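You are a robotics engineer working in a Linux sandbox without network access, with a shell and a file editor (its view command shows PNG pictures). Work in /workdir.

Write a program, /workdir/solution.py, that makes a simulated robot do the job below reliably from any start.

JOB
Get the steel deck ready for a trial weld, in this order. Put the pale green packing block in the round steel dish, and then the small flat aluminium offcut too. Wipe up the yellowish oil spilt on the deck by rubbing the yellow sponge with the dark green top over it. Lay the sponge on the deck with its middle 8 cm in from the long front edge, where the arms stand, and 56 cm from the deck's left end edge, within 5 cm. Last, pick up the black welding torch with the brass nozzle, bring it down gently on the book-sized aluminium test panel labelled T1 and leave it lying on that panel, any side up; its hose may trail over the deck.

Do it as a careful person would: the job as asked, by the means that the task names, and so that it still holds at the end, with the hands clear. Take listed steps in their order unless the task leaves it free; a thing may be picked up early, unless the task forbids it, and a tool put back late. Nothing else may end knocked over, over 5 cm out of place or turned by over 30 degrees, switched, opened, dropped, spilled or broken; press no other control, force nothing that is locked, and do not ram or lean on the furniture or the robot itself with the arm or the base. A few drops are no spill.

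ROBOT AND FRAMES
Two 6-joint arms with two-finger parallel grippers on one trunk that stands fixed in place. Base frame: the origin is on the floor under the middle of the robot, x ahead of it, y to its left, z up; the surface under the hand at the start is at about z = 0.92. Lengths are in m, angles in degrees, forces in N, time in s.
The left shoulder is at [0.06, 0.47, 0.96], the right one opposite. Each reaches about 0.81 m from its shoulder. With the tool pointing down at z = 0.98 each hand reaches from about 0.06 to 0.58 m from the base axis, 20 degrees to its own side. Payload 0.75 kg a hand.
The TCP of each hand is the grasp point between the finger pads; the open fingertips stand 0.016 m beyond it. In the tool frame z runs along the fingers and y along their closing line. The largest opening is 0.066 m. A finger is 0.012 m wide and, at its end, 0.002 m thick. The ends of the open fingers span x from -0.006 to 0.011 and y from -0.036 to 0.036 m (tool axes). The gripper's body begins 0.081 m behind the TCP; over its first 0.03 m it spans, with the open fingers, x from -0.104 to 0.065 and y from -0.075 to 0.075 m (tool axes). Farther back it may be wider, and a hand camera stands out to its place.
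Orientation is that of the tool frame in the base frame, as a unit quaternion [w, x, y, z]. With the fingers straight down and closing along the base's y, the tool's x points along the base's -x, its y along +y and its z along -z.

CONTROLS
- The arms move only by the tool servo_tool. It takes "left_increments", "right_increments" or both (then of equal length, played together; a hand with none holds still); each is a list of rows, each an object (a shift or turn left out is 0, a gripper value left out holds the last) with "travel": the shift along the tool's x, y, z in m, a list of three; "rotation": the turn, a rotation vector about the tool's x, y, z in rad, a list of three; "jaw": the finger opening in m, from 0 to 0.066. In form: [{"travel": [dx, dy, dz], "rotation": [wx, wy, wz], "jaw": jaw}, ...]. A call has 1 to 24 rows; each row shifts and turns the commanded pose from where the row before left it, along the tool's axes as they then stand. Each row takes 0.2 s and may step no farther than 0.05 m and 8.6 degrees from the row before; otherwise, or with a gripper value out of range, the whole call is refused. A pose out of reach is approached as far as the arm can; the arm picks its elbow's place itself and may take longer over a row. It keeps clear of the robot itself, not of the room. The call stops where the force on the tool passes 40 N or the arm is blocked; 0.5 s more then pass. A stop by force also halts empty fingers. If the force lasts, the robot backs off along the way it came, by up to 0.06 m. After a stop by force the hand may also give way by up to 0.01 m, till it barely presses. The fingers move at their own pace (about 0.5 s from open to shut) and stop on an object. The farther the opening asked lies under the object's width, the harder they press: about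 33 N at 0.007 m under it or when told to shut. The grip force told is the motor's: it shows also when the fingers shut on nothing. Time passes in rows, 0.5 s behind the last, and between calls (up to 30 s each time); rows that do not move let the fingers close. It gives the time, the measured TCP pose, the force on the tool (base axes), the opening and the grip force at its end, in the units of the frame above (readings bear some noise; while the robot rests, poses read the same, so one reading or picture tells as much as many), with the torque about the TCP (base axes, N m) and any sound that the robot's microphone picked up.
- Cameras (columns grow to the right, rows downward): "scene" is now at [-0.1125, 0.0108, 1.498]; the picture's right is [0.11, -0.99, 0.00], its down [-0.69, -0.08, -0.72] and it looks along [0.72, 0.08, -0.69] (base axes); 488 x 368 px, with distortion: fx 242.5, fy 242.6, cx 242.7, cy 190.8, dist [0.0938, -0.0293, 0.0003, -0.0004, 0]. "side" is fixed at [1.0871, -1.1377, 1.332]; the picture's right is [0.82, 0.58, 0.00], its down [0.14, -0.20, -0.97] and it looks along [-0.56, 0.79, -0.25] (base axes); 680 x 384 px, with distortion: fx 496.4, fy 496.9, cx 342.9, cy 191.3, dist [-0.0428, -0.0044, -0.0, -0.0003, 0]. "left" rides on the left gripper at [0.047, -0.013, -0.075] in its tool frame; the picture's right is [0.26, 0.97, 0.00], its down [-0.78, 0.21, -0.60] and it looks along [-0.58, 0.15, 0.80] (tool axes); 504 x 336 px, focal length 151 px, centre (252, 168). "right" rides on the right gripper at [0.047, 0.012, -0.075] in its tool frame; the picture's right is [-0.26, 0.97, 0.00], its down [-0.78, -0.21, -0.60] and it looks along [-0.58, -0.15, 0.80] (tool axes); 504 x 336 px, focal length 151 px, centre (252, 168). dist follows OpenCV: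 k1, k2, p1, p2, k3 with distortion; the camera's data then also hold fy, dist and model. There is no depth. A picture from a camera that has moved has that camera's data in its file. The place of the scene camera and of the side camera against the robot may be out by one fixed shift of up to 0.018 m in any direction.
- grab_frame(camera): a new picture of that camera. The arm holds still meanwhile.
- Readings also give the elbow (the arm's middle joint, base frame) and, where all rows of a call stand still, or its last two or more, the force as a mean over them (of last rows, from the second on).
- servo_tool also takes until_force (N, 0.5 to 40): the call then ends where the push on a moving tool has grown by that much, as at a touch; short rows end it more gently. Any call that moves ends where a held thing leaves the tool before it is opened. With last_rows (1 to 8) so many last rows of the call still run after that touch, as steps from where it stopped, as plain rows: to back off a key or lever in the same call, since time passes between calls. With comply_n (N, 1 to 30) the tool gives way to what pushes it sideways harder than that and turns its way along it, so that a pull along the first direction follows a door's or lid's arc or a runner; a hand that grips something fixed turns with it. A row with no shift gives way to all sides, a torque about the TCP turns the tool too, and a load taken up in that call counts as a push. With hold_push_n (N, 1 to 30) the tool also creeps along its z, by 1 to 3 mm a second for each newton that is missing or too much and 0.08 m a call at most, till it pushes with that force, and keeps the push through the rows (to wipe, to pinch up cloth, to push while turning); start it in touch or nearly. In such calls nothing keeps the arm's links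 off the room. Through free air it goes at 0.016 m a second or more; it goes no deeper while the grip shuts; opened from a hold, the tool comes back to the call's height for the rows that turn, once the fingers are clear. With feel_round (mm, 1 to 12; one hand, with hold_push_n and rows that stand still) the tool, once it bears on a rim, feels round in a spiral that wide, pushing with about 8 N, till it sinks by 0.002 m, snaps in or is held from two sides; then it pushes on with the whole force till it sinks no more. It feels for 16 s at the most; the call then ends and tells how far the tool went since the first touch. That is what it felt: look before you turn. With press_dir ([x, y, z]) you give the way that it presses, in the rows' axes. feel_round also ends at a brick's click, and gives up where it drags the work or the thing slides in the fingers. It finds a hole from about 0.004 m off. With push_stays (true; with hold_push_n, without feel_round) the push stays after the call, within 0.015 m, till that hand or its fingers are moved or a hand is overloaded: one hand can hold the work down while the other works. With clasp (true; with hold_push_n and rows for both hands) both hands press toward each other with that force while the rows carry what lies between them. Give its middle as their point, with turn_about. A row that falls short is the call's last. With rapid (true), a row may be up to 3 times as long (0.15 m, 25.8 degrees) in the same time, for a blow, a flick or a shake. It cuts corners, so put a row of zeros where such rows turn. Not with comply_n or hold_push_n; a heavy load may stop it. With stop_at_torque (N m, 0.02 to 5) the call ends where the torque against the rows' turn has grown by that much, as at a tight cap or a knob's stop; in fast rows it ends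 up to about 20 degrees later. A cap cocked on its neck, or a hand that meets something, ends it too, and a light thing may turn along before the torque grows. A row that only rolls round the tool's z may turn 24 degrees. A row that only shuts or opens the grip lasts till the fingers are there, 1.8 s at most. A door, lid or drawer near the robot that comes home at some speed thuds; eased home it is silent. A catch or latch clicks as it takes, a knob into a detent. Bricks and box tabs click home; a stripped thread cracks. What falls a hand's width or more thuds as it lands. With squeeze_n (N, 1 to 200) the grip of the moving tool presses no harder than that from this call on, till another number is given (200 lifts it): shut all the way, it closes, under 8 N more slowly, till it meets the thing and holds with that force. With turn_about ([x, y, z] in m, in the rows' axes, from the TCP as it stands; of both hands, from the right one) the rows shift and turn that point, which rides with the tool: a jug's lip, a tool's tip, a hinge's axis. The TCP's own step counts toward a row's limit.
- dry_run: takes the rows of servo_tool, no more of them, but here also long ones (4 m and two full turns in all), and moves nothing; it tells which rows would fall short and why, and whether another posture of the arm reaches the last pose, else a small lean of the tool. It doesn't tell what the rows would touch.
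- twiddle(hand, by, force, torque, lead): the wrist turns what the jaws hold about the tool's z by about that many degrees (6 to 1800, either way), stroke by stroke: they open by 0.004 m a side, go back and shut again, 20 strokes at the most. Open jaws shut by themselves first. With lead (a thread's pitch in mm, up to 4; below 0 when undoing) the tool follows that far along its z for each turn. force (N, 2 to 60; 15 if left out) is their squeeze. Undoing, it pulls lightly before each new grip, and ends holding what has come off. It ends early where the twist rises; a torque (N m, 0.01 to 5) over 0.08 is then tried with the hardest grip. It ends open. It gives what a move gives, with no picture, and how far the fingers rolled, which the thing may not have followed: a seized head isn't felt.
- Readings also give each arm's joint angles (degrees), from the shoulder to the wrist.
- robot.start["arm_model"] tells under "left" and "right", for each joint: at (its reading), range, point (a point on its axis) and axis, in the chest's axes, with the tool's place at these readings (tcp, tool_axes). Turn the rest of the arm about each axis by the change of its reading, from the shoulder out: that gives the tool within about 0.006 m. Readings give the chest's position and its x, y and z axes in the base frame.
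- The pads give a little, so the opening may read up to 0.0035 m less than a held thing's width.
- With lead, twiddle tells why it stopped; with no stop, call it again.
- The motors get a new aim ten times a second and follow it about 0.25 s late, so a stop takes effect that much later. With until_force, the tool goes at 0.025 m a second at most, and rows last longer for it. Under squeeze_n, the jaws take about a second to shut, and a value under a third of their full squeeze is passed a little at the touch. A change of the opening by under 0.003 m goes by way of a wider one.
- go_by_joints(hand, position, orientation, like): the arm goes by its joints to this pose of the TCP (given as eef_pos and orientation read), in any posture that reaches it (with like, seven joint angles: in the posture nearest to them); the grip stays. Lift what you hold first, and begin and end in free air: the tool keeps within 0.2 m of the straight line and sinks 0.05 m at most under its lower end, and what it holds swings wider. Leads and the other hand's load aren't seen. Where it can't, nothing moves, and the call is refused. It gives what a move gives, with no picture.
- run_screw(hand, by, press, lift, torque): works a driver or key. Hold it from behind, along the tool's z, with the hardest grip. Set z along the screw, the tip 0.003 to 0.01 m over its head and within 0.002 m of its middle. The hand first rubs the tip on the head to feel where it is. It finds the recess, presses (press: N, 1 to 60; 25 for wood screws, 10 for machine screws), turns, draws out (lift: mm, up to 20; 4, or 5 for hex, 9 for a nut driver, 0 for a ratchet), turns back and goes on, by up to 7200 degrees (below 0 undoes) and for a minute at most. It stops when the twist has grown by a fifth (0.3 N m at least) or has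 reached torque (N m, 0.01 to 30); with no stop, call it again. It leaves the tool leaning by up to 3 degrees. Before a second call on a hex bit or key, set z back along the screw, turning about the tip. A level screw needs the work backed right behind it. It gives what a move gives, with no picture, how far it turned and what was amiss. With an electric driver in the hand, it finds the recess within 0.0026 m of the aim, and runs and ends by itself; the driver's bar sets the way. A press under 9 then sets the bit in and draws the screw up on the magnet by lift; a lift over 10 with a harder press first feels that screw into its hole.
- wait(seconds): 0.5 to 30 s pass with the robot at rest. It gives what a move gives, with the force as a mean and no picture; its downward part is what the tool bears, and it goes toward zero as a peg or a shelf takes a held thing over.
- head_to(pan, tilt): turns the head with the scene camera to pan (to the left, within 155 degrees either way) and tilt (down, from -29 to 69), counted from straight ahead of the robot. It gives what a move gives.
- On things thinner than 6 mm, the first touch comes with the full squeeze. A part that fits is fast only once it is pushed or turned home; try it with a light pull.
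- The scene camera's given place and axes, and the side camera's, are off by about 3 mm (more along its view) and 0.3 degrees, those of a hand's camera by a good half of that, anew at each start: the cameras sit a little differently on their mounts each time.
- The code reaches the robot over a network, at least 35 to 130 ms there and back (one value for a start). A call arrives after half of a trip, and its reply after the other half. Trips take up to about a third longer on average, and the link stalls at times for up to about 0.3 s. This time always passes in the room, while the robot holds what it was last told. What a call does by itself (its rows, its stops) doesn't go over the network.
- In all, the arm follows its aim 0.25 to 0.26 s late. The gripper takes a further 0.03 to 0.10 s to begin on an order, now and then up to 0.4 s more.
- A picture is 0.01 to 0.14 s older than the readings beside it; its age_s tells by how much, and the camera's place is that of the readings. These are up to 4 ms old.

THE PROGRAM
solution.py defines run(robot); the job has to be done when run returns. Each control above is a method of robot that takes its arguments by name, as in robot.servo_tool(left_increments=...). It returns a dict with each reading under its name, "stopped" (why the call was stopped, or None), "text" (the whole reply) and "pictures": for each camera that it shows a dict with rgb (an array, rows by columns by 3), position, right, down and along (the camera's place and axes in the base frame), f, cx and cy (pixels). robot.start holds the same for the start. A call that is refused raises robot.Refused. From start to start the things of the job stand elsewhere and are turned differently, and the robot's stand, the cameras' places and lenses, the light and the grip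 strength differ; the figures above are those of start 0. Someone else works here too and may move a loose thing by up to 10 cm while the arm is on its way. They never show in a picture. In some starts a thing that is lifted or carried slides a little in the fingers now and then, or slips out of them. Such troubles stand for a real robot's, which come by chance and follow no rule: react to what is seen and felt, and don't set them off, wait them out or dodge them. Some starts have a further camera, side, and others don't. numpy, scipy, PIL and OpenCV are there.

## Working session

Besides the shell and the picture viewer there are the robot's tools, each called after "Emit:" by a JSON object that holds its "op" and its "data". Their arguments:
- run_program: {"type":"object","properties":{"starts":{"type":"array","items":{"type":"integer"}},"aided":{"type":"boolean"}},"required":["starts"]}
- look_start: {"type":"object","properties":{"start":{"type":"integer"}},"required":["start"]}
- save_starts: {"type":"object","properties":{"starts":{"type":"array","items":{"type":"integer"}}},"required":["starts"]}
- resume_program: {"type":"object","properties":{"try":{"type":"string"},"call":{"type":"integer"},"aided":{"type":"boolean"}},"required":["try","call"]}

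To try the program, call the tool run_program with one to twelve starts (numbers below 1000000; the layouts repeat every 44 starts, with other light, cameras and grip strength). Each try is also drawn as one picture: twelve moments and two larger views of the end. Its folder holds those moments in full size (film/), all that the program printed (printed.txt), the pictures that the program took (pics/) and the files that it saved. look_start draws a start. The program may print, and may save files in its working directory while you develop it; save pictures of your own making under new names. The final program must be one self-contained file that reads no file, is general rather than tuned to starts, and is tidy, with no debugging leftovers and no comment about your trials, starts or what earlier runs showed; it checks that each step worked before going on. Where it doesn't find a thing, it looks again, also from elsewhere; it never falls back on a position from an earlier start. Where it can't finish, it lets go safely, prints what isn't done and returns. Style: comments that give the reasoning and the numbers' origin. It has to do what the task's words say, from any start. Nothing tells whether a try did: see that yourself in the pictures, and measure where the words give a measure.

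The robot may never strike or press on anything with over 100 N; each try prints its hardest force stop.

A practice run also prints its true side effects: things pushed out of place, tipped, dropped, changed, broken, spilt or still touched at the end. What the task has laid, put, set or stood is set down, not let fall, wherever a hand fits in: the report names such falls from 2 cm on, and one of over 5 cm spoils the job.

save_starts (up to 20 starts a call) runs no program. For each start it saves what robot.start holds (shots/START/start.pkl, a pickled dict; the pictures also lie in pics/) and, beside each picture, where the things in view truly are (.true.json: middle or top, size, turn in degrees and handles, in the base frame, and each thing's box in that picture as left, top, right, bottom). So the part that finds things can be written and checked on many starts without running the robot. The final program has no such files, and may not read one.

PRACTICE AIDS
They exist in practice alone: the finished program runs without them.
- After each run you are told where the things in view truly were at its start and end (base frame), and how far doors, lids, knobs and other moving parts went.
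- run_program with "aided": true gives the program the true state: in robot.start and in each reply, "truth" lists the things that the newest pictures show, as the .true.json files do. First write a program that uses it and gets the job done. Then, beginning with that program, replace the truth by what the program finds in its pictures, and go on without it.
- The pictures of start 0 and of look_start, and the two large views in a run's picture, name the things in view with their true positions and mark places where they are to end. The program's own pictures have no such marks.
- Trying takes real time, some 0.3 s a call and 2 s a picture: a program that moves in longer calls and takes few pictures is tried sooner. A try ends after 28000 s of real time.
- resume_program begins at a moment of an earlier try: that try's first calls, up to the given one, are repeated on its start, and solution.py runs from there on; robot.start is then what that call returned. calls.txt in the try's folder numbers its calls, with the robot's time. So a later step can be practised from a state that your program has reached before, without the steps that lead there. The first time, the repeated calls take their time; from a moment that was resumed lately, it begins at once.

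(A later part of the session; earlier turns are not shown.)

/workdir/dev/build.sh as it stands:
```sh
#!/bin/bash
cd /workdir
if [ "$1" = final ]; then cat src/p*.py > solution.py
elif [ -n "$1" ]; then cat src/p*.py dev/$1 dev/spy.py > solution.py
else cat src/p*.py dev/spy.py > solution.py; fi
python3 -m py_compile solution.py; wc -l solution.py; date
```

```bash
cd /workdir && cat src/p6_arm* src/p7_plan*
```

```text
# ---------------------------------------------------------------- the arms

def tool_axes(yaw, pitch=0.0, roll=0.0):
    """Fingers down and closing across yaw, then leant forward (pitch) and to the left (roll)."""
    return turn(yaw * UP) @ turn([roll, 0, 0]) @ turn([0, -pitch, 0]) @ np.diag([-1.0, 1.0, -1.0])


def nearer_side(point):
    return min(SIDES, key=lambda side: gap(point, SHOULDER[side]))


def stretch(side, points, axes):
    """Distance from the shoulder to the wrist with the TCP at these points."""
    return np.linalg.norm(points - WRIST_TO_TCP * axes[:, 2] - SHOULDER[side], axis=-1)


def wrist_bend(side, points, axes):
    """The sine of the angle by which the fingers point below the forearm's line, with the TCP at these points."""
    wrist = points - WRIST_TO_TCP * axes[:, 2] - SHOULDER[side]
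    span, level = np.linalg.norm(wrist, axis=-1), np.linalg.norm(wrist[..., :2], axis=-1)
    slope = np.arctan2(wrist[..., 2], level) - np.arccos(np.minimum(span / ARM_LENGTH, 1.0))
    return np.sin(slope) * (wrist[..., :2] @ axes[:2, 2]) / level - np.cos(slope) * axes[2, 2]


def drawn_in(side, point, axes, most=TRAVEL_STRETCH):
    """The point, moved level toward the shoulder until the stretch is no more than this."""
    wrist = point - WRIST_TO_TCP * axes[:, 2] - SHOULDER[side]
    excess = np.hypot(wrist[0], wrist[1]) - np.sqrt(most ** 2 - wrist[2] ** 2)
    return point - max(excess, 0.0) * heading(bearing(wrist))


class Arm:
    """One arm. Poses are where the hand truly is, as far as its error has been seen."""

    def __init__(self, robot, side):
        self.robot, self.side = robot, side
        self.reading = robot.start
        self.aim, self.aim_axes = self.read_pose()      # what the servo was last told
        self.error = np.zeros(3)                        # lean about x and y, and rise
        self.camera_offsets = []                        # seen along the closing line
        self.load = None                                # corners of what it holds, in tool axes
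        self.held_width = 0.0
        self.parked = False

    def read_pose(self):
        w, x, y, z = self.reading[self.side + "_orientation"]
        return np.array(self.reading[self.side + "_eef_pos"]), Rotation.from_quat([x, y, z, w]).as_matrix()

    @property
    def lean(self):
        return turn([self.error[0], self.error[1], 0.0])

    @property
    def point(self):
        return self.read_pose()[0] + self.error[2] * UP

    @property
    def axes(self):
        return self.lean @ self.read_pose()[1]

    @property
    def yaw(self):
        return bearing(np.cross(self.axes[:, 1], UP))

    @property
    def jaw(self):
        return self.reading[self.side + "_gripper_width"]

    @property
    def grip_force(self):
        return self.reading[self.side + "_grasp_force"]

    def rows(self, aim, aim_axes, stride, jaw=None):
        """Rows for a straight way from the present aim to a new one, which is noted as told."""
        spin = Rotation.from_matrix(self.aim_axes.T @ aim_axes).as_rotvec()
        shift = aim - self.aim
        count = int(max(1, np.ceil(np.linalg.norm(shift) / stride), np.ceil(np.linalg.norm(spin) / 0.14)))
        rows = [{"travel": (shift / count @ self.aim_axes @ turn(spin * i / count)).tolist(),
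                 "rotation": (spin / count).tolist()} for i in range(count)]
        if jaw is not None:
            rows[0]["jaw"] = float(np.clip(jaw, 0.0, JAW_OPEN))
        self.aim, self.aim_axes = np.array(aim, float), aim_axes
        return rows

    def play(self, rows, **options):
        """Sends the rows; returns why they were stopped, if they were."""
        self.parked = False
        for first in range(0, len(rows), 24):
            self.reading = self.robot.servo_tool(**{self.side + "_increments": rows[first:first + 24]}, **options)
            stopped = self.reading["stopped"] or ("out of reach" if "out of reach" in self.reading["text"] else None)
            if stopped or "hold_push_n" in options:
                self.aim, self.aim_axes = self.read_pose()      # these leave the servo aiming where the tool is
            self.check_hold()
            if stopped:
                return stopped
        return None

    def drive(self, aim, aim_axes, stride, jaw=None, **options):
        """Takes the aim straight to a new one, or with None keeps it; returns why the arm was stopped, if it was."""
        for _ in range(5):
            rows = self.rows(self.aim if aim is None else aim, self.aim_axes if aim is None else aim_axes, stride, jaw)
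            stopped = self.play(rows, **options)
            # Soft foam that only shifts in the fingers is also reported as gone. The grip says that it isn't.
            if "left the tool" not in (stopped or ""):
                return stopped
            self.reading = self.robot.wait(seconds=1.0)     # till the fingers rest, or the next move is stopped too
        return None

    def move(self, point, axes=None, jaw=None, stride=0.04, **options):
        axes = self.aim_axes if axes is None else self.lean.T @ axes
        return self.drive(np.asarray(point) - self.error[2] * UP, axes, stride, jaw, **options)

    def shift(self, by, stride=0.04):
        return self.drive(self.aim + by, self.aim_axes, stride)

    def set_jaw(self, jaw, **options):
        return self.drive(None, None, 1.0, jaw, **options)

    def settle(self, point, within=0.002, tries=3, slack=0.0):
        """Friction and sag leave the tool up to 20 mm off its aim; this moves the aim to make up.

        Up to slack, an error in height is left as it is.
        """
        for _ in range(tries):
            off = point - self.point
            off[2] -= np.clip(off[2], -slack, slack)
            if np.linalg.norm(off) < within or self.shift(0.85 * off * min(1.0, 0.02 / np.linalg.norm(off))):
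                return

    def step_to(self, point, axes):
        """A short, slow move that also makes up for what the last one was off."""
        self.drive(self.aim + point - self.point, self.lean.T @ axes, 0.005)

    def go(self, point, axes=None, jaw=None, stride=0.04):
        """A move through free air. Friction alone may stop one, so it gets a second, slower try."""
        axes = self.lean @ self.aim_axes if axes is None else axes
        if self.move(point, axes, jaw, stride) and self.move(point, axes, jaw, stride / 2):
            raise Setback(f"the {self.side} arm was stopped on its way")

    def rise(self, z, stride=0.02):
        """Up to this height by the readings: on its way up the tool trails its aim, the more so with a load."""
        most = max(stretch(self.side, self.point, self.axes) - 0.003, TRAVEL_STRETCH)      # as near plumb as it can
        for _ in range(5):
            if self.point[2] > z - 0.004:
                return
            self.shift(drawn_in(self.side, at_height(self.point, z + 0.004), self.axes, most) - self.point, stride)

    def travel(self, point, axes, jaw):
        """Takes the empty hand up, across above everything, and down to this pose."""
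        self.rise(TRAVEL_Z - 0.02)
        if gap(point, self.point) > 0.03 or np.trace(axes.T @ self.axes) < 2.9:
            self.go(drawn_in(self.side, at_height(point, max(point[2], TRAVEL_Z)), axes), axes, jaw)
        self.go(point, axes, jaw, 0.02)

    def park(self):
        """Out of the head camera's way and the other arm's."""
        if self.parked:
            return
        self.rise(TRAVEL_Z - 0.02)
        self.error = np.zeros(3)                # it goes with the posture
        point, axes = SHOULDER[self.side] + (0.21, 0.0, 0.19), tool_axes(0.0)
        self.go(point, axes, JAW_OPEN)
        # After a stop, the aim is known only to a degree or so. A move by joints sets it exactly.
        x, y, z, w = Rotation.from_matrix(axes).as_quat()
        self.reading = self.robot.go_by_joints(hand=self.side, position=point.tolist(), orientation=[w, x, y, z],
                                               like=self.reading[self.side + "_joint angles"])
        self.parked = True

    def lower(self, z, touch=4.5):
        """Comes straight down, in short steps, on what should stop the TCP at about height z.

        On the way down, friction alone reads as 5 to 9 N upward. A touch is so many
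        newtons beyond what the last free steps read; a 4 mm step adds up to 9 more.
        """
        free = 11.0
        while self.point[2] > z - 0.02:
            before = self.point[2]
            step = np.clip(before - (z + 0.01), 0.004, 0.012)
            stopped = self.shift(-step * UP)
            push = self.reading[self.side + "_contact_force"][2]
            if stopped or push > free + touch:
                self.shift(0.004 * UP)          # friction keeps it there, but now barely pressing
                return
            if before - self.point[2] > 0.75 * step:
                free = np.clip(push, 6.0, free)

    def shut(self, jaw, squeeze, thing):
        """Closes on a thing, and from now on watches that it stays."""
        for _ in range(4):
            self.set_jaw(jaw, squeeze_n=squeeze)
            self.set_jaw(jaw)                   # lets a soft grip finish closing
            if self.jaw < thing.size[1] + 0.003:
                break
            self.shift(0.003 * UP)              # the tips drag on the ground, which is enough to stall it
        self.load = (thing.place(box(thing.size)) - self.point) @ self.axes
        self.held_width = self.jaw
        self.check_hold()

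    def check_hold(self):
        if self.load is None:
            return
        # Fingers that were told to stop at a width show a loss by their force alone.
        if self.jaw < 0.5 * self.held_width or self.grip_force < 1.5:
            self.load = None
            raise Setback(f"the {self.side} hand lost its grip")

    def open_to(self, jaw):
        for _ in range(3):
            self.set_jaw(jaw, squeeze_n=200)
            if self.jaw > jaw - 0.001:
                return
            # The tips are dragging. A change of under 3 mm would not be made, hence the step back.
            self.drive(self.aim + 0.003 * UP, self.aim_axes, 1.0, min(self.jaw, jaw - 0.005))

    def release(self, jaw=JAW_OPEN):
        """Opens to this width, rises clear of what it held, and draws back along the fingers."""
        self.load, z = None, self.point[2]
        if jaw < JAW_OPEN:
            self.set_jaw(jaw - 0.005, squeeze_n=200)        # a first little way lets a hard thing settle
        for _ in range(5):
            self.open_to(jaw)
            self.rise(z + 0.04, 0.01)
            if jaw < JAW_OPEN:
                break
            # The sponge is light and as wide as the opening, so it may cling. A pinch tells, and squares it up.
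            self.set_jaw(0.04)
            if self.grip_force < 2.5:
                break
            # Opened 10 mm above the deck, it isn't wedged askew between the deck and the pads.
            for _ in range(12):
                if self.point[2] < z + 0.012 or self.shift(-0.006 * UP):
                    break
        self.drive(self.aim - 0.03 * self.axes[:, 2], self.aim_axes, 0.015, jaw)

    def hide_in(self, view):
        """Marks where this arm may stand in the head camera's picture."""
        cube = lattice((-1, 1), (-1, 1), (-1, 1))
        joints = (SHOULDER[self.side], np.array(self.reading[self.side + "_elbow"]),
                  self.point - WRIST_TO_TCP * self.axes[:, 2])
        for near, far in zip(joints, joints[1:]):
            view.hide(np.vstack([near + 0.035 * cube, far + 0.035 * cube]), 1)
        hand = np.vstack([cube * (0.075, 0.08, 0.06) - (0.02, 0, 0.14), cube * (0.01, 0.04, 0) + (0, 0, 0.016)])
        for bulk in [hand] + ([] if self.load is None else [self.load]):
            view.hide(bulk @ self.axes.T + self.point, 3)

    def check_camera(self, view):
        """The camera sits a little off on its mount; the open fingers' inner edges show how far."""
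        point, axes = self.read_pose()
        x, y = np.meshgrid(np.linspace(-0.002, 0.004, 7), np.arange(0.028, 0.041, 0.0001))
        edges = []
        for sign in (1, -1):
            across = np.stack([x, sign * y, np.full_like(x, TIP_BEYOND_TCP)], -1) @ axes.T + point
            light = sample(view.rgb.mean(2), view.project(across)).mean(1) + 1
            fall = np.log(light[:-12] / light[12:])
            if fall.max() < 0.5:
                return                  # something dark lies behind the fingertip
            edges.append(sign * np.average(y[6:-6, 0], weights=np.maximum(fall - fall.max() / 2, 0)))
        if abs(edges[0] - edges[1] - JAW_OPEN) < 0.005:
            self.camera_offsets.append(np.mean(edges))

    def look(self):
        view = View(self.robot.grab_frame(camera=self.side)["pictures"][self.side])
        if self.jaw > JAW_OPEN - 0.0005:
            self.check_camera(view)
        view.tcp, axes = self.read_pose()
        view.eye -= axes[:, 1] * np.median(self.camera_offsets or [0.0])
        view.eye, view.axes = view.nudged(self.error)
        view.tcp = self.point
        for bulk in finger_bulks(self.jaw) + ([] if self.load is None else [self.load]):
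            view.hide(bulk @ self.axes.T + self.point, 4)
        view.hidden[300:] = True        # the gripper's own body may show along the lower border
        return view.balance()


# ---------------------------------------------------------------- choosing grips and places

# How a thing is taken: the opening beforehand, the share of its width that the
# fingers are told to close to, their force, how far their tips stay above the
# ground, the range of pitch and the most roll in degrees, and the places along it.
Hold = namedtuple("Hold", "jaw shut_to squeeze tip_rise pitches roll offsets")
HOLDS = {
    # Only at their very foot do the block's sloping sides give a hold, and a hard squeeze shoots it out.
    "block": Hold(0.058, 0.0, 8, 0.0, (0, 45), 0, (0.0,)),
    # A rolled hand would pass over the 6 mm offcut with one fingertip.
    "offcut": Hold(0.056, 0.0, 200, 0.0, (0, 45), 5, (0.0,)),
    # Squashed to 0.58 the foam pushes back with 8 N. The tips must not scrape when wiping.
    # It is as wide as the opening: well pitched fingers slide on, while steep or rolled ones tip it over.
    "sponge": Hold(JAW_OPEN, 0.58, 200, 0.009, (35, 55), 5, (0.0, -0.01, -0.02, -0.028)),
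    "nozzle": Hold(0.05, 0.0, 200, 0.0, (0, 45), 15, (0.012,)),
    # The trigger ends 30 mm ahead of the rings; a finger pitched further would press it.
    "torch": Hold(JAW_OPEN, 0.0, 200, 0.0, (0, 15), 20, (RINGS_AT[0],)),
    # Shut fingers that press on a thing from above.
    "top": Hold(0.0, 0.0, 200, 0.0, (0, 45), 0, (0.0,)),
}

# The gripper's body in tool axes, from the robot's description with 5 mm to spare.
BODY = np.vstack([lattice(np.linspace(-0.109, 0.07, 8), np.linspace(-0.08, 0.08, 7), (-0.076,)),
                  lattice((0.07,), np.linspace(-0.08, 0.08, 7), (-0.105, -0.135))])
# A finger is a wedge: points on its back, with y counted from its pad.
FINGER_BACK = np.array([(x, y, z) for y, z in ((0.002, 0.016), (0.012, 0.0), (0.025, -0.024), (0.04, -0.055))
                        for x in (-0.007, 0.009)])


def heights(things, points):
    """The height of what stands under each point. The one thing without a size is the round dish."""
    top = np.full(np.shape(points)[:-1], DECK_Z)
    for thing in things:
        if thing.size is None:
            radius = np.linalg.norm((points - thing.point)[..., :2], axis=-1)
            z = np.interp(radius, (DISH_FLOOR_RADIUS, DISH_RIM_RADIUS, DISH_RIM_RADIUS + 0.006),
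                          (DISH_FLOOR_Z, DISH_RIM_Z, DISH_RIM_Z), right=DECK_Z)
        else:
            z = np.where(thing.inside(points) > -0.003, thing.point[2] + thing.size[2], DECK_Z)
        top = np.maximum(top, z)
    return top


def excess(amount, unit):
    """A cost that is nothing up to zero, and grows from there with the square."""
    return (np.maximum(amount, 0.0) / unit) ** 2


def footprint(size, margin=0.0):
    return lattice(np.linspace(-1, 1, 7) * (size[0] / 2 + margin), np.linspace(-1, 1, 5) * (size[1] / 2 + margin))


def facing(side, pose):
    """The pose of a thing whose ends are alike, with the yaw that points away from this shoulder."""
    return pose.toward(bearing(pose.point - SHOULDER[side]))


class Grip:
    """How a hand stands to a thing. Kept from pick to place, it sets the thing down level."""

    def __init__(self, name, side, pitch, roll=0.0, offset=0.0):
        self.name, self.side, self.hold = name, side, HOLDS[name]
        self.pitch, self.roll, self.offset = pitch, roll, offset

    def fingers(self, jaw):
        return np.vstack([(FINGER_BACK + (0, jaw / 2, 0)) * (1, sign, 1) for sign in (1, -1)])

    def axes(self, yaw):
        return tool_axes(yaw, self.pitch, self.roll)

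    def point(self, pose, jaw):
        """The TCP that puts the fingertips at their height over the thing's foot, and neither below it."""
        axes = self.axes(0.0)
        lower_tip = -(self.fingers(jaw) @ axes[2]).min()
        return pose.place((self.offset, 0.0, max(lower_tip, TIP_BEYOND_TCP + self.hold.tip_rise)))

    def squared(self):
        """The grip once the thing is lifted: flat sides turn square to the pads."""
        return self.leant(0.0, -self.roll)

    def leant(self, pitch, roll=0.0):
        return Grip(self.name, self.side, self.pitch + pitch, self.roll + roll, self.offset)

    def strain(self, spots, yaw, things, size=None):
        """How awkward it is to take a thing at these spots, or to put one of this size there.

        About 1 is easy; infinite is out of reach or would run into something.
        """
        jaw = self.hold.jaw if size is None else min(size[1] + 0.008, JAW_OPEN)
        axes, frame = self.axes(yaw), Pose(np.zeros(3), yaw)
        tcp = self.point(frame, jaw)
        bulk = np.vstack([BODY, self.fingers(jaw)]) @ axes.T + tcp
        if size is not None:
            bulk = np.vstack([bulk, frame.place(footprint(size))])
        spots = np.atleast_2d(spots)
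        span, bend = stretch(self.side, spots + tcp, axes), wrist_bend(self.side, spots + tcp, axes)
        outward = spots - SHOULDER[self.side]
        twist = np.abs(wrap(yaw - np.arctan2(outward[:, 1], outward[:, 0])))
        # With the fingers in line with the forearm, the wrist flips over and runs into its end stops.
        reached = (span < FULL_STRETCH) & (bend > 0.17) & (twist < 2.6)
        clash = np.full(len(spots), np.inf)
        if reached.any():
            bulk = spots[reached, None] + bulk
            clash[reached] = (heights(things, bulk) - bulk[..., 2]).max(1)
        cost = ((self.pitch / 0.45) ** 2 + 2 * abs(self.roll) / np.radians(max(self.hold.roll, 5)) + 60 * max(-self.offset, 0)
                + excess(span - EASY_STRETCH, 0.03) + excess(0.35 - bend, 0.1) + 0.2 * twist ** 2 + np.maximum(clash, 0) / 0.005)
        return np.where(clash < 0.01, cost, np.inf)


def grips_for(name, pose, things):
    """Ways to take a thing, easiest first: (strain, grip, the pose with the hand's yaw).

    Of each hand and pitch, only the plain grip and the easiest rolled or shifted one are kept.
    """
    hold, ways = HOLDS[name], {}
    for side in SIDES:
        if gap(pose.point, SHOULDER[side]) > FULL_STRETCH + WRIST_TO_TCP + 0.03:
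            continue
        faced = pose if name in ("torch", "nozzle") else facing(side, pose)
        for pitch, roll, offset in lattice(np.arange(hold.pitches[0], hold.pitches[1] + 1, 5),
                                           np.arange(-hold.roll, hold.roll + 1, 5), hold.offsets):
            grip = Grip(name, side, np.radians(pitch), np.radians(roll), offset)
            strain, kind = float(grip.strain(faced.point, faced.yaw, things)[0]), (side, pitch, roll != 0 or offset < 0)
            if strain < ways.get(kind, [np.inf])[0]:
                ways[kind] = (strain, grip, faced)
    return sorted(ways.values(), key=lambda way: way[0])


def easiest(grip, size, places, things):
    """Of some (spots, yaw, drawbacks) places, the one where a thing of this size is put most easily: (cost, pose)."""
    best = (np.inf, None)
    for spots, yaw, drawbacks in places:
        costs = drawbacks + grip.strain(spots, yaw, things, size)
        if costs.min() < best[0]:
            best = (costs.min(), Pose(np.atleast_2d(spots)[costs.argmin()], yaw, size))
    return best


def wipe_path(grip, size, oil, things):
    """Poses of the sponge that take it over all of the oil: (cost, poses)."""
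    middle = (oil.min(0) + oil.max(0)) / 2
    best = (np.inf, None)
    for yaw in bearing(middle - SHOULDER[grip.side]) + np.radians(np.arange(-90, 91, 15)):
        frame = Pose(middle, yaw)
        # The sponge's ends go 18 mm past the oil, for what the cameras and the
        # arm are off. The strokes go sideways till its middle is at the oil's edge.
        half = np.abs(frame.local(oil)).max(0)
        along, across = max(half[0] + 0.018 - size[0] / 2, 0.008), max(half[1], 0.025)
        turns = [(0, 0), (0, 1), (0, -1), (1, -1), (1, 1), (-1, 1), (-1, -1), (1, -1), (1, 1), (0, 1), (0, -1),
                 (-1, -1), (-1, 1), (0, 0)]
        shares = np.linspace(1, 0, 6)
        cost, poses = 0.0, []
        for u, v in turns:
            # A stroke is cut short where it would leave the reach or meet something.
            spots = frame.place(shares[:, None] * (u * along, v * across, 0.0))
            strain = grip.strain(spots, yaw, things, size) + 10 * (1 - shares)
            cost += strain.min() / len(turns)
            poses.append(Pose(spots[strain.argmin()], yaw, size))
        if cost < best[0]:
            best = (cost, poses)
    return best
```

```bash
cd /workdir && dev/build.sh final && grep -n -i "truth\|pickle\|open(\|spy\|debug" solution.py; awk 'length>135' solution.py | wc -l; cp solution.py dev/final_v1.py
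```

```text
1782 solution.py
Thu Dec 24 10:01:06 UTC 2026
0
```

Emit:
{"op": "run_program", "data": {"starts": [167,169,170,172,173,1001,1002,1003,1004,1005,1006,1007]}}

```text
start 167: the program ran to its end; ended at 498 s after 352 calls; force stops 0; side effects: none; picture: runs/029_start167/film.png
truly, at the start (base frame, m): packing block middle [0.318, -0.122, 0.95], turned -82.0 degrees; steel parts dish middle [0.311, 0.2, 0.941], turned 103.0 degrees; aluminium offcut middle [0.333, -0.231, 0.945], turned -82.0 degrees; sponge middle [0.606, 0.187, 0.936]; steel deck top [0.57, -0.15, 0.92], turned -90.0 degrees; welding torch middle [0.641, -0.292, 0.938], turned -90.0 degrees; aluminium test panel middle [0.346, -0.179, 0.931], turned -82.0 degrees; gas nozzle middle [0.54, -0.202, 0.93], turned -90.0 degrees; pliers middle [0.342, 0.449, 0.928], turned -90.0 degrees
truly, at the end (base frame, m): packing block middle [0.336, 0.217, 0.942], turned -54.0 degrees; steel parts dish middle [0.311, 0.2, 0.941], turned 104.0 degrees; aluminium offcut middle [0.302, 0.191, 0.937], turned -49.0 degrees; sponge middle [0.292, 0.039, 0.936]; steel deck top [0.57, -0.15, 0.92], turned -90.0 degrees; welding torch middle [0.357, -0.254, 0.954], turned -104.0 degrees; aluminium test panel middle [0.357, -0.186, 0.931], turned -83.0 degrees; pliers middle [0.342, 0.449, 0.928], turned -90.0 degrees; torch trigger middle [0.375, -0.27, 0.956], slid to -0.0 (shut 0.0, open 0.005); torch hose middle [0.559, -0.58, 0.939]; gas nozzle middle [0.282, -0.141, 0.953], turned -106.0 degrees
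truly, parts that move: torch trigger slides from 0 (shut) to 5 (open) mm: -0 at the start, -0 to -0 on the way, -0 at the end; spray bottle trigger turns from 0 (shut) to 20 (open) degrees: -0 at the start, -0 to -0 on the way, -0 at the end
Trying again: the block has moved
Trying again: a finger has caught the sponge's edge
All done.

start 169: the program ran to its end; ended at 634 s after 451 calls; force stops 1, the hardest at 40 N; side effects: none; picture: runs/029_start169/film.png
truly, at the start (base frame, m): packing block middle [0.383, -0.301, 0.95], turned 67.0 degrees; steel parts dish middle [0.392, 0.244, 0.941], turned -92.0 degrees; aluminium offcut middle [0.426, -0.2, 0.945], turned 67.0 degrees; sponge middle [0.549, 0.214, 0.936]; steel deck top [0.62, -0.1, 0.92], turned -90.0 degrees; welding torch middle [0.691, -0.242, 0.938], turned -90.0 degrees; aluminium test panel middle [0.388, -0.238, 0.931], turned 67.0 degrees; gas nozzle middle [0.591, -0.151, 0.93], turned -90.0 degrees
truly, at the end (base frame, m): packing block middle [0.379, 0.236, 0.942], turned 138.0 degrees; steel parts dish middle [0.392, 0.244, 0.941], turned -92.0 degrees; aluminium offcut middle [0.416, 0.265, 0.937], turned 140.0 degrees; sponge middle [0.33, 0.092, 0.936]; steel deck top [0.62, -0.1, 0.92], turned -90.0 degrees; welding torch middle [0.374, -0.287, 0.955], turned -136.0 degrees; aluminium test panel middle [0.389, -0.238, 0.931], turned 67.0 degrees; pliers middle [0.392, 0.499, 0.928], turned -90.0 degrees; torch trigger middle [0.381, -0.31, 0.957], slid to -0.0 (shut 0.0, open 0.005); torch hose middle [0.472, -0.595, 0.94]; gas nozzle middle [0.372, -0.152, 0.954], turned -136.0 degrees
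truly, parts that move: torch trigger slides from 0 (shut) to 5 (open) mm: -0 at the start, -0 to -0 on the way, -0 at the end; spray bottle trigger turns from 0 (shut) to 20 (open) degrees: -0 at the start, -0 to -0 on the way, -0 at the end
Trying again: the left hand lost its grip
All done.

start 170: the program ran to its end; ended at 442 s after 333 calls; force stops 1, the hardest at 40 N; side effects: none; picture: runs/029_start170/film.png
truly, at the start (base frame, m): packing block middle [0.389, -0.282, 0.95], turned 177.0 degrees; steel parts dish middle [0.312, 0.265, 0.941], turned 84.0 degrees; aluminium offcut middle [0.279, -0.275, 0.945], turned 177.0 degrees; sponge middle [0.579, 0.183, 0.936]; steel deck top [0.57, -0.15, 0.92], turned -90.0 degrees; welding torch middle [0.641, -0.292, 0.938], turned -90.0 degrees; aluminium test panel middle [0.328, -0.298, 0.931], turned 177.0 degrees; gas nozzle middle [0.54, -0.202, 0.93], turned -90.0 degrees; torch trigger middle [0.662, -0.303, 0.939], slid to -0.0 (shut 0.0, open 0.005)
truly, at the end (base frame, m): packing block middle [0.302, 0.25, 0.942], turned -41.0 degrees; steel parts dish middle [0.312, 0.265, 0.941], turned 84.0 degrees; aluminium offcut middle [0.331, 0.284, 0.937], turned -39.0 degrees; sponge middle [0.283, 0.039, 0.936]; steel deck top [0.57, -0.15, 0.92], turned -90.0 degrees; welding torch middle [0.354, -0.327, 0.955], turned -67.0 degrees; aluminium test panel middle [0.329, -0.299, 0.931], turned 177.0 degrees; pliers middle [0.342, 0.449, 0.928], turned -90.0 degrees; torch trigger middle [0.378, -0.329, 0.957], slid to -0.0 (shut 0.0, open 0.005); gas nozzle middle [0.226, -0.281, 0.954], turned -70.0 degrees
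truly, parts that move: torch trigger slides from 0 (shut) to 5 (open) mm: -0 at the start, -0 to -0 on the way, -0 at the end; spray bottle trigger turns from 0 (shut) to 20 (open) degrees: -0 at the start, -0 to -0 on the way, -0 at the end
Trying again: the block has moved
All done.

start 172: the program ran to its end; ended at 399 s after 298 calls; force stops 0; side effects: none; picture: runs/029_start172/film.png
truly, at the start (base frame, m): packing block middle [0.387, -0.332, 0.95], turned 91.0 degrees; steel parts dish middle [0.308, 0.104, 0.941], turned 9.0 degrees; aluminium offcut middle [0.385, -0.222, 0.945], turned 91.0 degrees; sponge middle [0.534, 0.1, 0.936]; steel deck top [0.57, -0.25, 0.92], turned -90.0 degrees; welding torch middle [0.641, -0.392, 0.938], turned -90.0 degrees; aluminium test panel middle [0.366, -0.272, 0.931], turned 91.0 degrees; gas nozzle middle [0.54, -0.302, 0.93], turned -90.0 degrees; pliers middle [0.342, 0.349, 0.928], turned -90.0 degrees
truly, at the end (base frame, m): packing block middle [0.32, 0.096, 0.942], turned 68.0 degrees; steel parts dish middle [0.308, 0.104, 0.941], turned 8.0 degrees; aluminium offcut middle [0.278, 0.111, 0.937], turned 65.0 degrees; sponge middle [0.289, -0.064, 0.936]; steel deck top [0.57, -0.25, 0.92], turned -90.0 degrees; welding torch middle [0.371, -0.329, 0.954], turned -107.0 degrees; aluminium test panel middle [0.374, -0.272, 0.931], turned 89.0 degrees; pliers middle [0.342, 0.349, 0.928], turned -90.0 degrees; torch trigger middle [0.388, -0.345, 0.956], slid to -0.0 (shut 0.0, open 0.005); gas nozzle middle [0.304, -0.211, 0.952], turned -108.0 degrees; torch hose middle [0.547, -0.674, 0.939]
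truly, parts that move: torch trigger slides from 0 (shut) to 5 (open) mm: -0 at the start, -0 to -0 on the way, -0 at the end; spray bottle trigger turns from 0 (shut) to 20 (open) degrees: -0 at the start, -0 to -0 on the way, -0 at the end
Trying again: the right hand lost its grip
Trying again: the right hand lost its grip
All done.

start 173: the program ran to its end; ended at 571 s after 429 calls; force stops 0; side effects: packing block was let fall 5 cm into its place; picture: runs/029_start173/film.png
truly, at the start (base frame, m): packing block middle [0.346, -0.269, 0.95], turned 60.0 degrees; steel parts dish middle [0.301, 0.241, 0.941], turned -120.0 degrees; aluminium offcut middle [0.401, -0.174, 0.945], turned 60.0 degrees; sponge middle [0.476, 0.299, 0.936]; steel deck top [0.57, -0.15, 0.92], turned -90.0 degrees; welding torch middle [0.641, -0.292, 0.938], turned -90.0 degrees; aluminium test panel middle [0.359, -0.207, 0.931], turned 60.0 degrees; gas nozzle middle [0.541, -0.201, 0.93], turned -90.0 degrees; pliers middle [0.342, 0.449, 0.928], turned -90.0 degrees
truly, at the end (base frame, m): packing block middle [0.314, 0.254, 0.942], turned 136.0 degrees; steel parts dish middle [0.301, 0.242, 0.941], turned -120.0 degrees; aluminium offcut middle [0.289, 0.218, 0.937], turned 135.0 degrees; sponge middle [0.294, 0.032, 0.936]; steel deck top [0.57, -0.15, 0.92], turned -90.0 degrees; welding torch middle [0.348, -0.205, 0.951], turned -76.0 degrees; aluminium test panel middle [0.361, -0.207, 0.931], turned 61.0 degrees; pliers middle [0.342, 0.449, 0.928], turned -90.0 degrees; torch trigger middle [0.371, -0.211, 0.954], slid to -0.0 (shut 0.0, open 0.005); gas nozzle middle [0.23, -0.139, 0.942], turned -77.0 degrees
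truly, parts that move: torch trigger slides from 0 (shut) to 5 (open) mm: -0 at the start, -0 to -0 on the way, -0 at the end; spray bottle trigger turns from 0 (shut) to 20 (open) degrees: -0 at the start, -0 to -0 on the way, -0 at the end
Trying again: the block has moved
Trying again: the left hand lost its grip
Trying again: the left hand lost its grip
All done.

start 1001: the program ran to its end; ended at 433 s after 312 calls; force stops 1, the hardest at 40 N; side effects: none; picture: runs/029_start1001/film.png
truly, at the start (base frame, m): packing block middle [0.282, -0.132, 0.95], turned -99.0 degrees; steel parts dish middle [0.325, 0.216, 0.941], turned 87.0 degrees; aluminium offcut middle [0.264, -0.24, 0.945], turned -99.0 degrees; sponge middle [0.483, 0.161, 0.936]; steel deck top [0.57, -0.15, 0.92], turned -90.0 degrees; welding torch middle [0.641, -0.292, 0.938], turned -90.0 degrees; aluminium test panel middle [0.292, -0.194, 0.931], turned -99.0 degrees; gas nozzle middle [0.541, -0.201, 0.93], turned -90.0 degrees; pliers middle [0.342, 0.449, 0.928], turned -90.0 degrees
truly, at the end (base frame, m): packing block middle [0.34, 0.227, 0.942], turned -42.0 degrees; steel parts dish middle [0.325, 0.216, 0.941], turned 87.0 degrees; aluminium offcut middle [0.312, 0.193, 0.937], turned -43.0 degrees; sponge middle [0.3, 0.032, 0.936]; steel deck top [0.57, -0.15, 0.92], turned -90.0 degrees; welding torch middle [0.275, -0.253, 0.954], turned -117.0 degrees; aluminium test panel middle [0.291, -0.196, 0.931], turned -99.0 degrees; pliers middle [0.342, 0.449, 0.928], turned -90.0 degrees; torch trigger middle [0.289, -0.273, 0.956], slid to -0.0 (shut 0.0, open 0.005); torch hose middle [0.449, -0.607, 0.94]; gas nozzle middle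 [0.23, -0.126, 0.952], turned -118.0 degrees
truly, parts that move: torch trigger slides from 0 (shut) to 5 (open) mm: -0 at the start, -0 to -0 on the way, -0 at the end; spray bottle trigger turns from 0 (shut) to 20 (open) degrees: -0 at the start, -0 to -0 on the way, -0 at the end
All done.

start 1002: the program ran to its end; ended at 975 s after 821 calls; force stops 0; side effects: none; picture: runs/029_start1002/film.png
truly, at the start (base frame, m): packing block middle [0.257, -0.331, 0.95], turned -4.0 degrees; steel parts dish middle [0.325, 0.248, 0.941], turned -33.0 degrees; aluminium offcut middle [0.366, -0.34, 0.945], turned -4.0 degrees; sponge middle [0.501, 0.309, 0.936]; steel deck top [0.57, -0.15, 0.92], turned -90.0 degrees; welding torch middle [0.641, -0.292, 0.938], turned -90.0 degrees; aluminium test panel middle [0.318, -0.316, 0.931], turned -4.0 degrees; gas nozzle middle [0.54, -0.202, 0.93], turned -90.0 degrees; pliers middle [0.342, 0.449, 0.928], turned -90.0 degrees
truly, at the end (base frame, m): packing block middle [0.321, 0.234, 0.942], turned 143.0 degrees; steel parts dish middle [0.325, 0.248, 0.941], turned -33.0 degrees; aluminium offcut middle [0.351, 0.272, 0.937], turned 143.0 degrees; sponge middle [0.303, 0.047, 0.936]; steel deck top [0.57, -0.15, 0.92], turned -90.0 degrees; welding torch middle [0.415, -0.284, 0.954], turned -82.0 degrees; aluminium test panel middle [0.318, -0.327, 0.931], turned -2.0 degrees; gas nozzle middle [0.304, -0.206, 0.953], turned -83.0 degrees; pliers middle [0.342, 0.449, 0.928], turned -90.0 degrees; torch trigger middle [0.438, -0.291, 0.955], slid to -0.0 (shut 0.0, open 0.005)
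truly, parts that move: torch trigger slides from 0 (shut) to 5 (open) mm: -0 at the start, -0 to -0 on the way, -0 at the end; spray bottle trigger turns from 0 (shut) to 20 (open) degrees: -0 at the start, -0 to -0 on the way, -0 at the end
Trying again: the fingers have a poor hold of the nozzle
Trying again: the fingers have a poor hold of the nozzle
Trying again: the fingers have a poor hold of the nozzle
Trying again: the fingers have a poor hold of the nozzle
Trying again: the fingers have a poor hold of the torch
Trying again: the fingers have a poor hold of the torch
Trying again: the fingers have a poor hold of the torch
Trying again: the fingers have a poor hold of the torch
Trying again: the fingers have a poor hold of the nozzle
Trying again: the fingers have a poor hold of the nozzle
Trying again: the fingers have a poor hold of the nozzle
Trying again: the fingers have a poor hold of the nozzle
Trying again: the fingers have a poor hold of the nozzle
Trying again: the fingers have a poor hold of the nozzle
Trying again: the fingers have a poor hold of the nozzle
Trying again: the fingers have a poor hold of the nozzle
Trying again: the fingers have a poor hold of the nozzle
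Trying again: the fingers have a poor hold of the nozzle
Trying again: the nozzle isn't where it was
Not done: lay the torch on the panel

start 1003: the program ran to its end; ended at 430 s after 313 calls; force stops 0; side effects: none; picture: runs/029_start1003/film.png
truly, at the start (base frame, m): packing block middle [0.318, -0.122, 0.95], turned -82.0 degrees; steel parts dish middle [0.311, 0.2, 0.941], turned 103.0 degrees; aluminium offcut middle [0.333, -0.231, 0.945], turned -82.0 degrees; sponge middle [0.606, 0.187, 0.936]; steel deck top [0.57, -0.15, 0.92], turned -90.0 degrees; welding torch middle [0.641, -0.292, 0.938], turned -90.0 degrees; aluminium test panel middle [0.346, -0.179, 0.931], turned -82.0 degrees; gas nozzle middle [0.54, -0.202, 0.93], turned -90.0 degrees; pliers middle [0.342, 0.449, 0.928], turned -90.0 degrees
truly, at the end (base frame, m): packing block middle [0.327, 0.21, 0.942], turned -44.0 degrees; steel parts dish middle [0.311, 0.2, 0.941], turned 104.0 degrees; aluminium offcut middle [0.295, 0.179, 0.937], turned -45.0 degrees; sponge middle [0.297, 0.034, 0.936]; steel deck top [0.57, -0.15, 0.92], turned -90.0 degrees; welding torch middle [0.345, -0.245, 0.954], turned -102.0 degrees; aluminium test panel middle [0.345, -0.179, 0.931], turned -83.0 degrees; pliers middle [0.342, 0.449, 0.928], turned -90.0 degrees; torch trigger middle [0.364, -0.26, 0.956], slid to -0.0 (shut 0.0, open 0.005); torch hose middle [0.553, -0.578, 0.938]; gas nozzle middle [0.267, -0.134, 0.952], turned -103.0 degrees
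truly, parts that move: torch trigger slides from 0 (shut) to 5 (open) mm: -0 at the start, -0 to -0 on the way, -0 at the end; spray bottle trigger turns from 0 (shut) to 20 (open) degrees: -0 at the start, -0 to -0 on the way, -0 at the end
All done.

start 1004: the program ran to its end; ended at 333 s after 257 calls; force stops 0; side effects: none; picture: runs/029_start1004/film.png
truly, at the start (base frame, m): packing block middle [0.296, -0.421, 0.95], turned -89.0 degrees; steel parts dish middle [0.335, 0.069, 0.941], turned 5.0 degrees; aluminium offcut middle [0.298, -0.531, 0.945], turned -89.0 degrees; sponge middle [0.473, 0.133, 0.936]; steel deck top [0.57, -0.3, 0.92], turned -90.0 degrees; welding torch middle [0.641, -0.442, 0.938], turned -90.0 degrees; aluminium test panel middle [0.317, -0.481, 0.931], turned -89.0 degrees; pliers middle [0.342, 0.299, 0.928], turned -90.0 degrees; gas nozzle middle [0.541, -0.351, 0.93], turned -90.0 degrees; torch trigger middle [0.663, -0.452, 0.939], slid to -0.0 (shut 0.0, open 0.005)
truly, at the end (base frame, m): packing block middle [0.336, 0.065, 0.942], turned -107.0 degrees; steel parts dish middle [0.346, 0.069, 0.941], turned -3.0 degrees; aluminium offcut middle [0.375, 0.056, 0.937], turned 77.0 degrees; sponge middle [0.302, -0.135, 0.936]; steel deck top [0.57, -0.3, 0.92], turned -90.0 degrees; welding torch middle [0.322, -0.55, 0.953], turned -98.0 degrees; aluminium test panel middle [0.322, -0.481, 0.931], turned -88.0 degrees; gas nozzle middle [0.238, -0.444, 0.951], turned -100.0 degrees; torch trigger middle [0.342, -0.564, 0.955], slid to -0.0 (shut 0.0, open 0.005); pliers middle [0.342, 0.299, 0.928], turned -90.0 degrees
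truly, parts that move: torch trigger slides from 0 (shut) to 5 (open) mm: -0 at the start, -0 to -0 on the way, -0 at the end; spray bottle trigger turns from 0 (shut) to 20 (open) degrees: -0 at the start, -0 to -0 on the way, -0 at the end
All done.

start 1005: the program ran to its end; ended at 474 s after 341 calls; force stops 1, the hardest at 40 N; side effects: none; picture: runs/029_start1005/film.png
truly, at the start (base frame, m): packing block middle [0.383, -0.301, 0.95], turned 67.0 degrees; steel parts dish middle [0.392, 0.244, 0.941], turned -92.0 degrees; aluminium offcut middle [0.426, -0.2, 0.945], turned 67.0 degrees; sponge middle [0.549, 0.214, 0.936]; steel deck top [0.62, -0.1, 0.92], turned -90.0 degrees; welding torch middle [0.691, -0.242, 0.938], turned -90.0 degrees; aluminium test panel middle [0.388, -0.238, 0.931], turned 67.0 degrees; gas nozzle middle [0.591, -0.151, 0.93], turned -90.0 degrees; pliers middle [0.392, 0.499, 0.928], turned -90.0 degrees
truly, at the end (base frame, m): packing block middle [0.377, 0.22, 0.942], turned 138.0 degrees; steel parts dish middle [0.392, 0.244, 0.941], turned -92.0 degrees; aluminium offcut middle [0.404, 0.257, 0.937], turned 139.0 degrees; sponge middle [0.334, 0.078, 0.936]; steel deck top [0.62, -0.1, 0.92], turned -90.0 degrees; welding torch middle [0.372, -0.281, 0.955], turned -140.0 degrees; aluminium test panel middle [0.39, -0.238, 0.931], turned 67.0 degrees; pliers middle [0.392, 0.499, 0.928], turned -90.0 degrees; torch trigger middle [0.377, -0.304, 0.957], slid to -0.0 (shut 0.0, open 0.005); torch hose middle [0.463, -0.594, 0.939]; gas nozzle middle [0.378, -0.146, 0.954], turned -140.0 degrees
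truly, parts that move: torch trigger slides from 0 (shut) to 5 (open) mm: -0 at the start, -0 to -0 on the way, -0 at the end; spray bottle trigger turns from 0 (shut) to 20 (open) degrees: -0 at the start, -0 to -0 on the way, -0 at the end
All done.

start 1006: the program ran to its end; ended at 512 s after 367 calls; force stops 1, the hardest at 40 N; side effects: none; picture: runs/029_start1006/film.png
truly, at the start (base frame, m): packing block middle [0.389, -0.282, 0.95], turned 177.0 degrees; steel parts dish middle [0.312, 0.265, 0.941], turned 84.0 degrees; aluminium offcut middle [0.279, -0.275, 0.945], turned 177.0 degrees; sponge middle [0.579, 0.183, 0.936]; steel deck top [0.57, -0.15, 0.92], turned -90.0 degrees; welding torch middle [0.641, -0.292, 0.938], turned -90.0 degrees; aluminium test panel middle [0.328, -0.298, 0.931], turned 177.0 degrees; gas nozzle middle [0.54, -0.202, 0.93], turned -90.0 degrees; torch trigger middle [0.662, -0.303, 0.939], slid to -0.0 (shut 0.0, open 0.005); pliers middle [0.342, 0.449, 0.928], turned -90.0 degrees
truly, at the end (base frame, m): packing block middle [0.294, 0.253, 0.942], turned -39.0 degrees; steel parts dish middle [0.312, 0.265, 0.941], turned 84.0 degrees; aluminium offcut middle [0.331, 0.283, 0.937], turned -37.0 degrees; sponge middle [0.285, 0.047, 0.936]; steel deck top [0.57, -0.15, 0.92], turned -90.0 degrees; welding torch middle [0.358, -0.331, 0.955], turned -67.0 degrees; aluminium test panel middle [0.329, -0.298, 0.931], turned 177.0 degrees; pliers middle [0.342, 0.449, 0.928], turned -90.0 degrees; torch trigger middle [0.382, -0.333, 0.957], slid to -0.0 (shut 0.0, open 0.005); gas nozzle middle [0.23, -0.284, 0.954], turned -70.0 degrees
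truly, parts that move: torch trigger slides from 0 (shut) to 5 (open) mm: -0 at the start, -0 to -0 on the way, -0 at the end; spray bottle trigger turns from 0 (shut) to 20 (open) degrees: -0 at the start, -0 to -0 on the way, -0 at the end
Trying again: the block has moved
All done.

start 1007: the program ran to its end; ended at 432 s after 319 calls; force stops 0; side effects: none; picture: runs/029_start1007/film.png
truly, at the start (base frame, m): packing block middle [0.401, -0.325, 0.95], turned -86.0 degrees; steel parts dish middle [0.341, 0.15, 0.941], turned 70.0 degrees; aluminium offcut middle [0.408, -0.434, 0.945], turned -86.0 degrees; sponge middle [0.533, 0.07, 0.936]; steel deck top [0.62, -0.25, 0.92], turned -90.0 degrees; welding torch middle [0.691, -0.392, 0.938], turned -90.0 degrees; aluminium test panel middle [0.425, -0.383, 0.931], turned -86.0 degrees; pliers middle [0.392, 0.349, 0.928], turned -90.0 degrees; gas nozzle middle [0.59, -0.302, 0.93], turned -90.0 degrees; torch trigger middle [0.712, -0.403, 0.939], slid to -0.0 (shut 0.0, open 0.005); scouring pad middle [0.71, 0.24, 0.925], turned -78.0 degrees
truly, at the end (base frame, m): packing block middle [0.351, 0.17, 0.942], turned -38.0 degrees; steel parts dish middle [0.342, 0.152, 0.941], turned 70.0 degrees; aluminium offcut middle [0.332, 0.12, 0.937], turned -37.0 degrees; sponge middle [0.348, -0.054, 0.936]; steel deck top [0.62, -0.25, 0.92], turned -90.0 degrees; welding torch middle [0.409, -0.47, 0.951], turned -84.0 degrees; aluminium test panel middle [0.425, -0.383, 0.931], turned -86.0 degrees; gas nozzle middle [0.302, -0.388, 0.943], turned -84.0 degrees; torch trigger middle [0.431, -0.479, 0.954], slid to -0.0 (shut 0.0, open 0.005); pliers middle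 [0.392, 0.349, 0.928], turned -90.0 degrees
truly, parts that move: torch trigger slides from 0 (shut) to 5 (open) mm: -0 at the start, -0 to -0 on the way, -0 at the end; spray bottle trigger turns from 0 (shut) to 20 (open) degrees: -0 at the start, -0 to -0 on the way, -0 at the end
All done.
```

```bash
cd /workdir; ls runs/029_start1002; ls runs/029_start1002/pics | wc -l; head -c 1500 runs/029_start1002/calls.txt; echo; wc runs/029_start1002/calls.txt; cat runs/029_start173/printed.txt
```

```text
calls.txt
film
film.png
pics
printed.txt
solution.py
178
1 2.6 s servo_tool
2 3.4 s go_by_joints
3 5.8 s servo_tool
4 6.6 s go_by_joints
5 7.7 s head_to
6 7.8 s grab_frame
7 9.4 s head_to
8 9.5 s grab_frame
9 16.9 s servo_tool
10 17.6 s servo_tool
11 17.7 s grab_frame
12 18.8 s servo_tool
13 19.0 s grab_frame
14 20.3 s servo_tool
15 21.1 s servo_tool
16 21.9 s servo_tool
17 22.7 s servo_tool
18 23.4 s servo_tool
19 24.2 s servo_tool
20 25.0 s servo_tool
21 25.8 s servo_tool
22 28.8 s servo_tool
23 29.5 s servo_tool
24 31.8 s servo_tool
25 32.8 s servo_tool
26 37.9 s servo_tool
27 39.5 s servo_tool
28 40.3 s servo_tool
29 41.1 s servo_tool
30 41.9 s servo_tool
31 42.7 s servo_tool
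32 44.0 s servo_tool
33 44.7 s servo_tool
34 46.9 s servo_tool
35 47.8 s servo_tool
36 49.4 s servo_tool
37 50.4 s servo_tool
38 51.6 s servo_tool
39 52.5 s servo_tool
40 55.6 s servo_tool
41 56.4 s go_by_joints
42 57.5 s head_to
43 57.5 s grab_frame
44 64.8 s servo_tool
45 65.5 s servo_tool
46 65.6 s grab_frame
47 67.2 s servo_tool
48 67.2 s grab_frame
49 68.5 s servo_tool
50 69.3 s servo_tool
51 70.3 s servo_tool
52 71.1 s servo_tool
53 72.0 s servo_tool
54 73.0 s servo_tool
55 73.8 s servo_tool
56 74.6 s servo_tool
57 77.0 s servo_tool
58 77.8 s servo_tool
59 80.0 s servo_tool
60 81.2 s servo_tool
61 85.2 s servo_tool
62 85.3 s grab_frame
63 87.0 s servo_tool
64 87.8 s servo_tool
65 88.5 s servo_tool
66 89.3 s servo_tool
67 90.3 s servo_tool
68 91.6 s servo_tool
69 92.4 s servo_tool
70 93.3 s servo_tool
71 94.3 s servo_tool
72 95.9 s servo_tool
73 96.9 
  821  3284 18653 runs/029_start1002/calls.txt
Trying again: the block has moved
Trying again: the left hand lost its grip
Trying again: the left hand lost its grip
All done.
```

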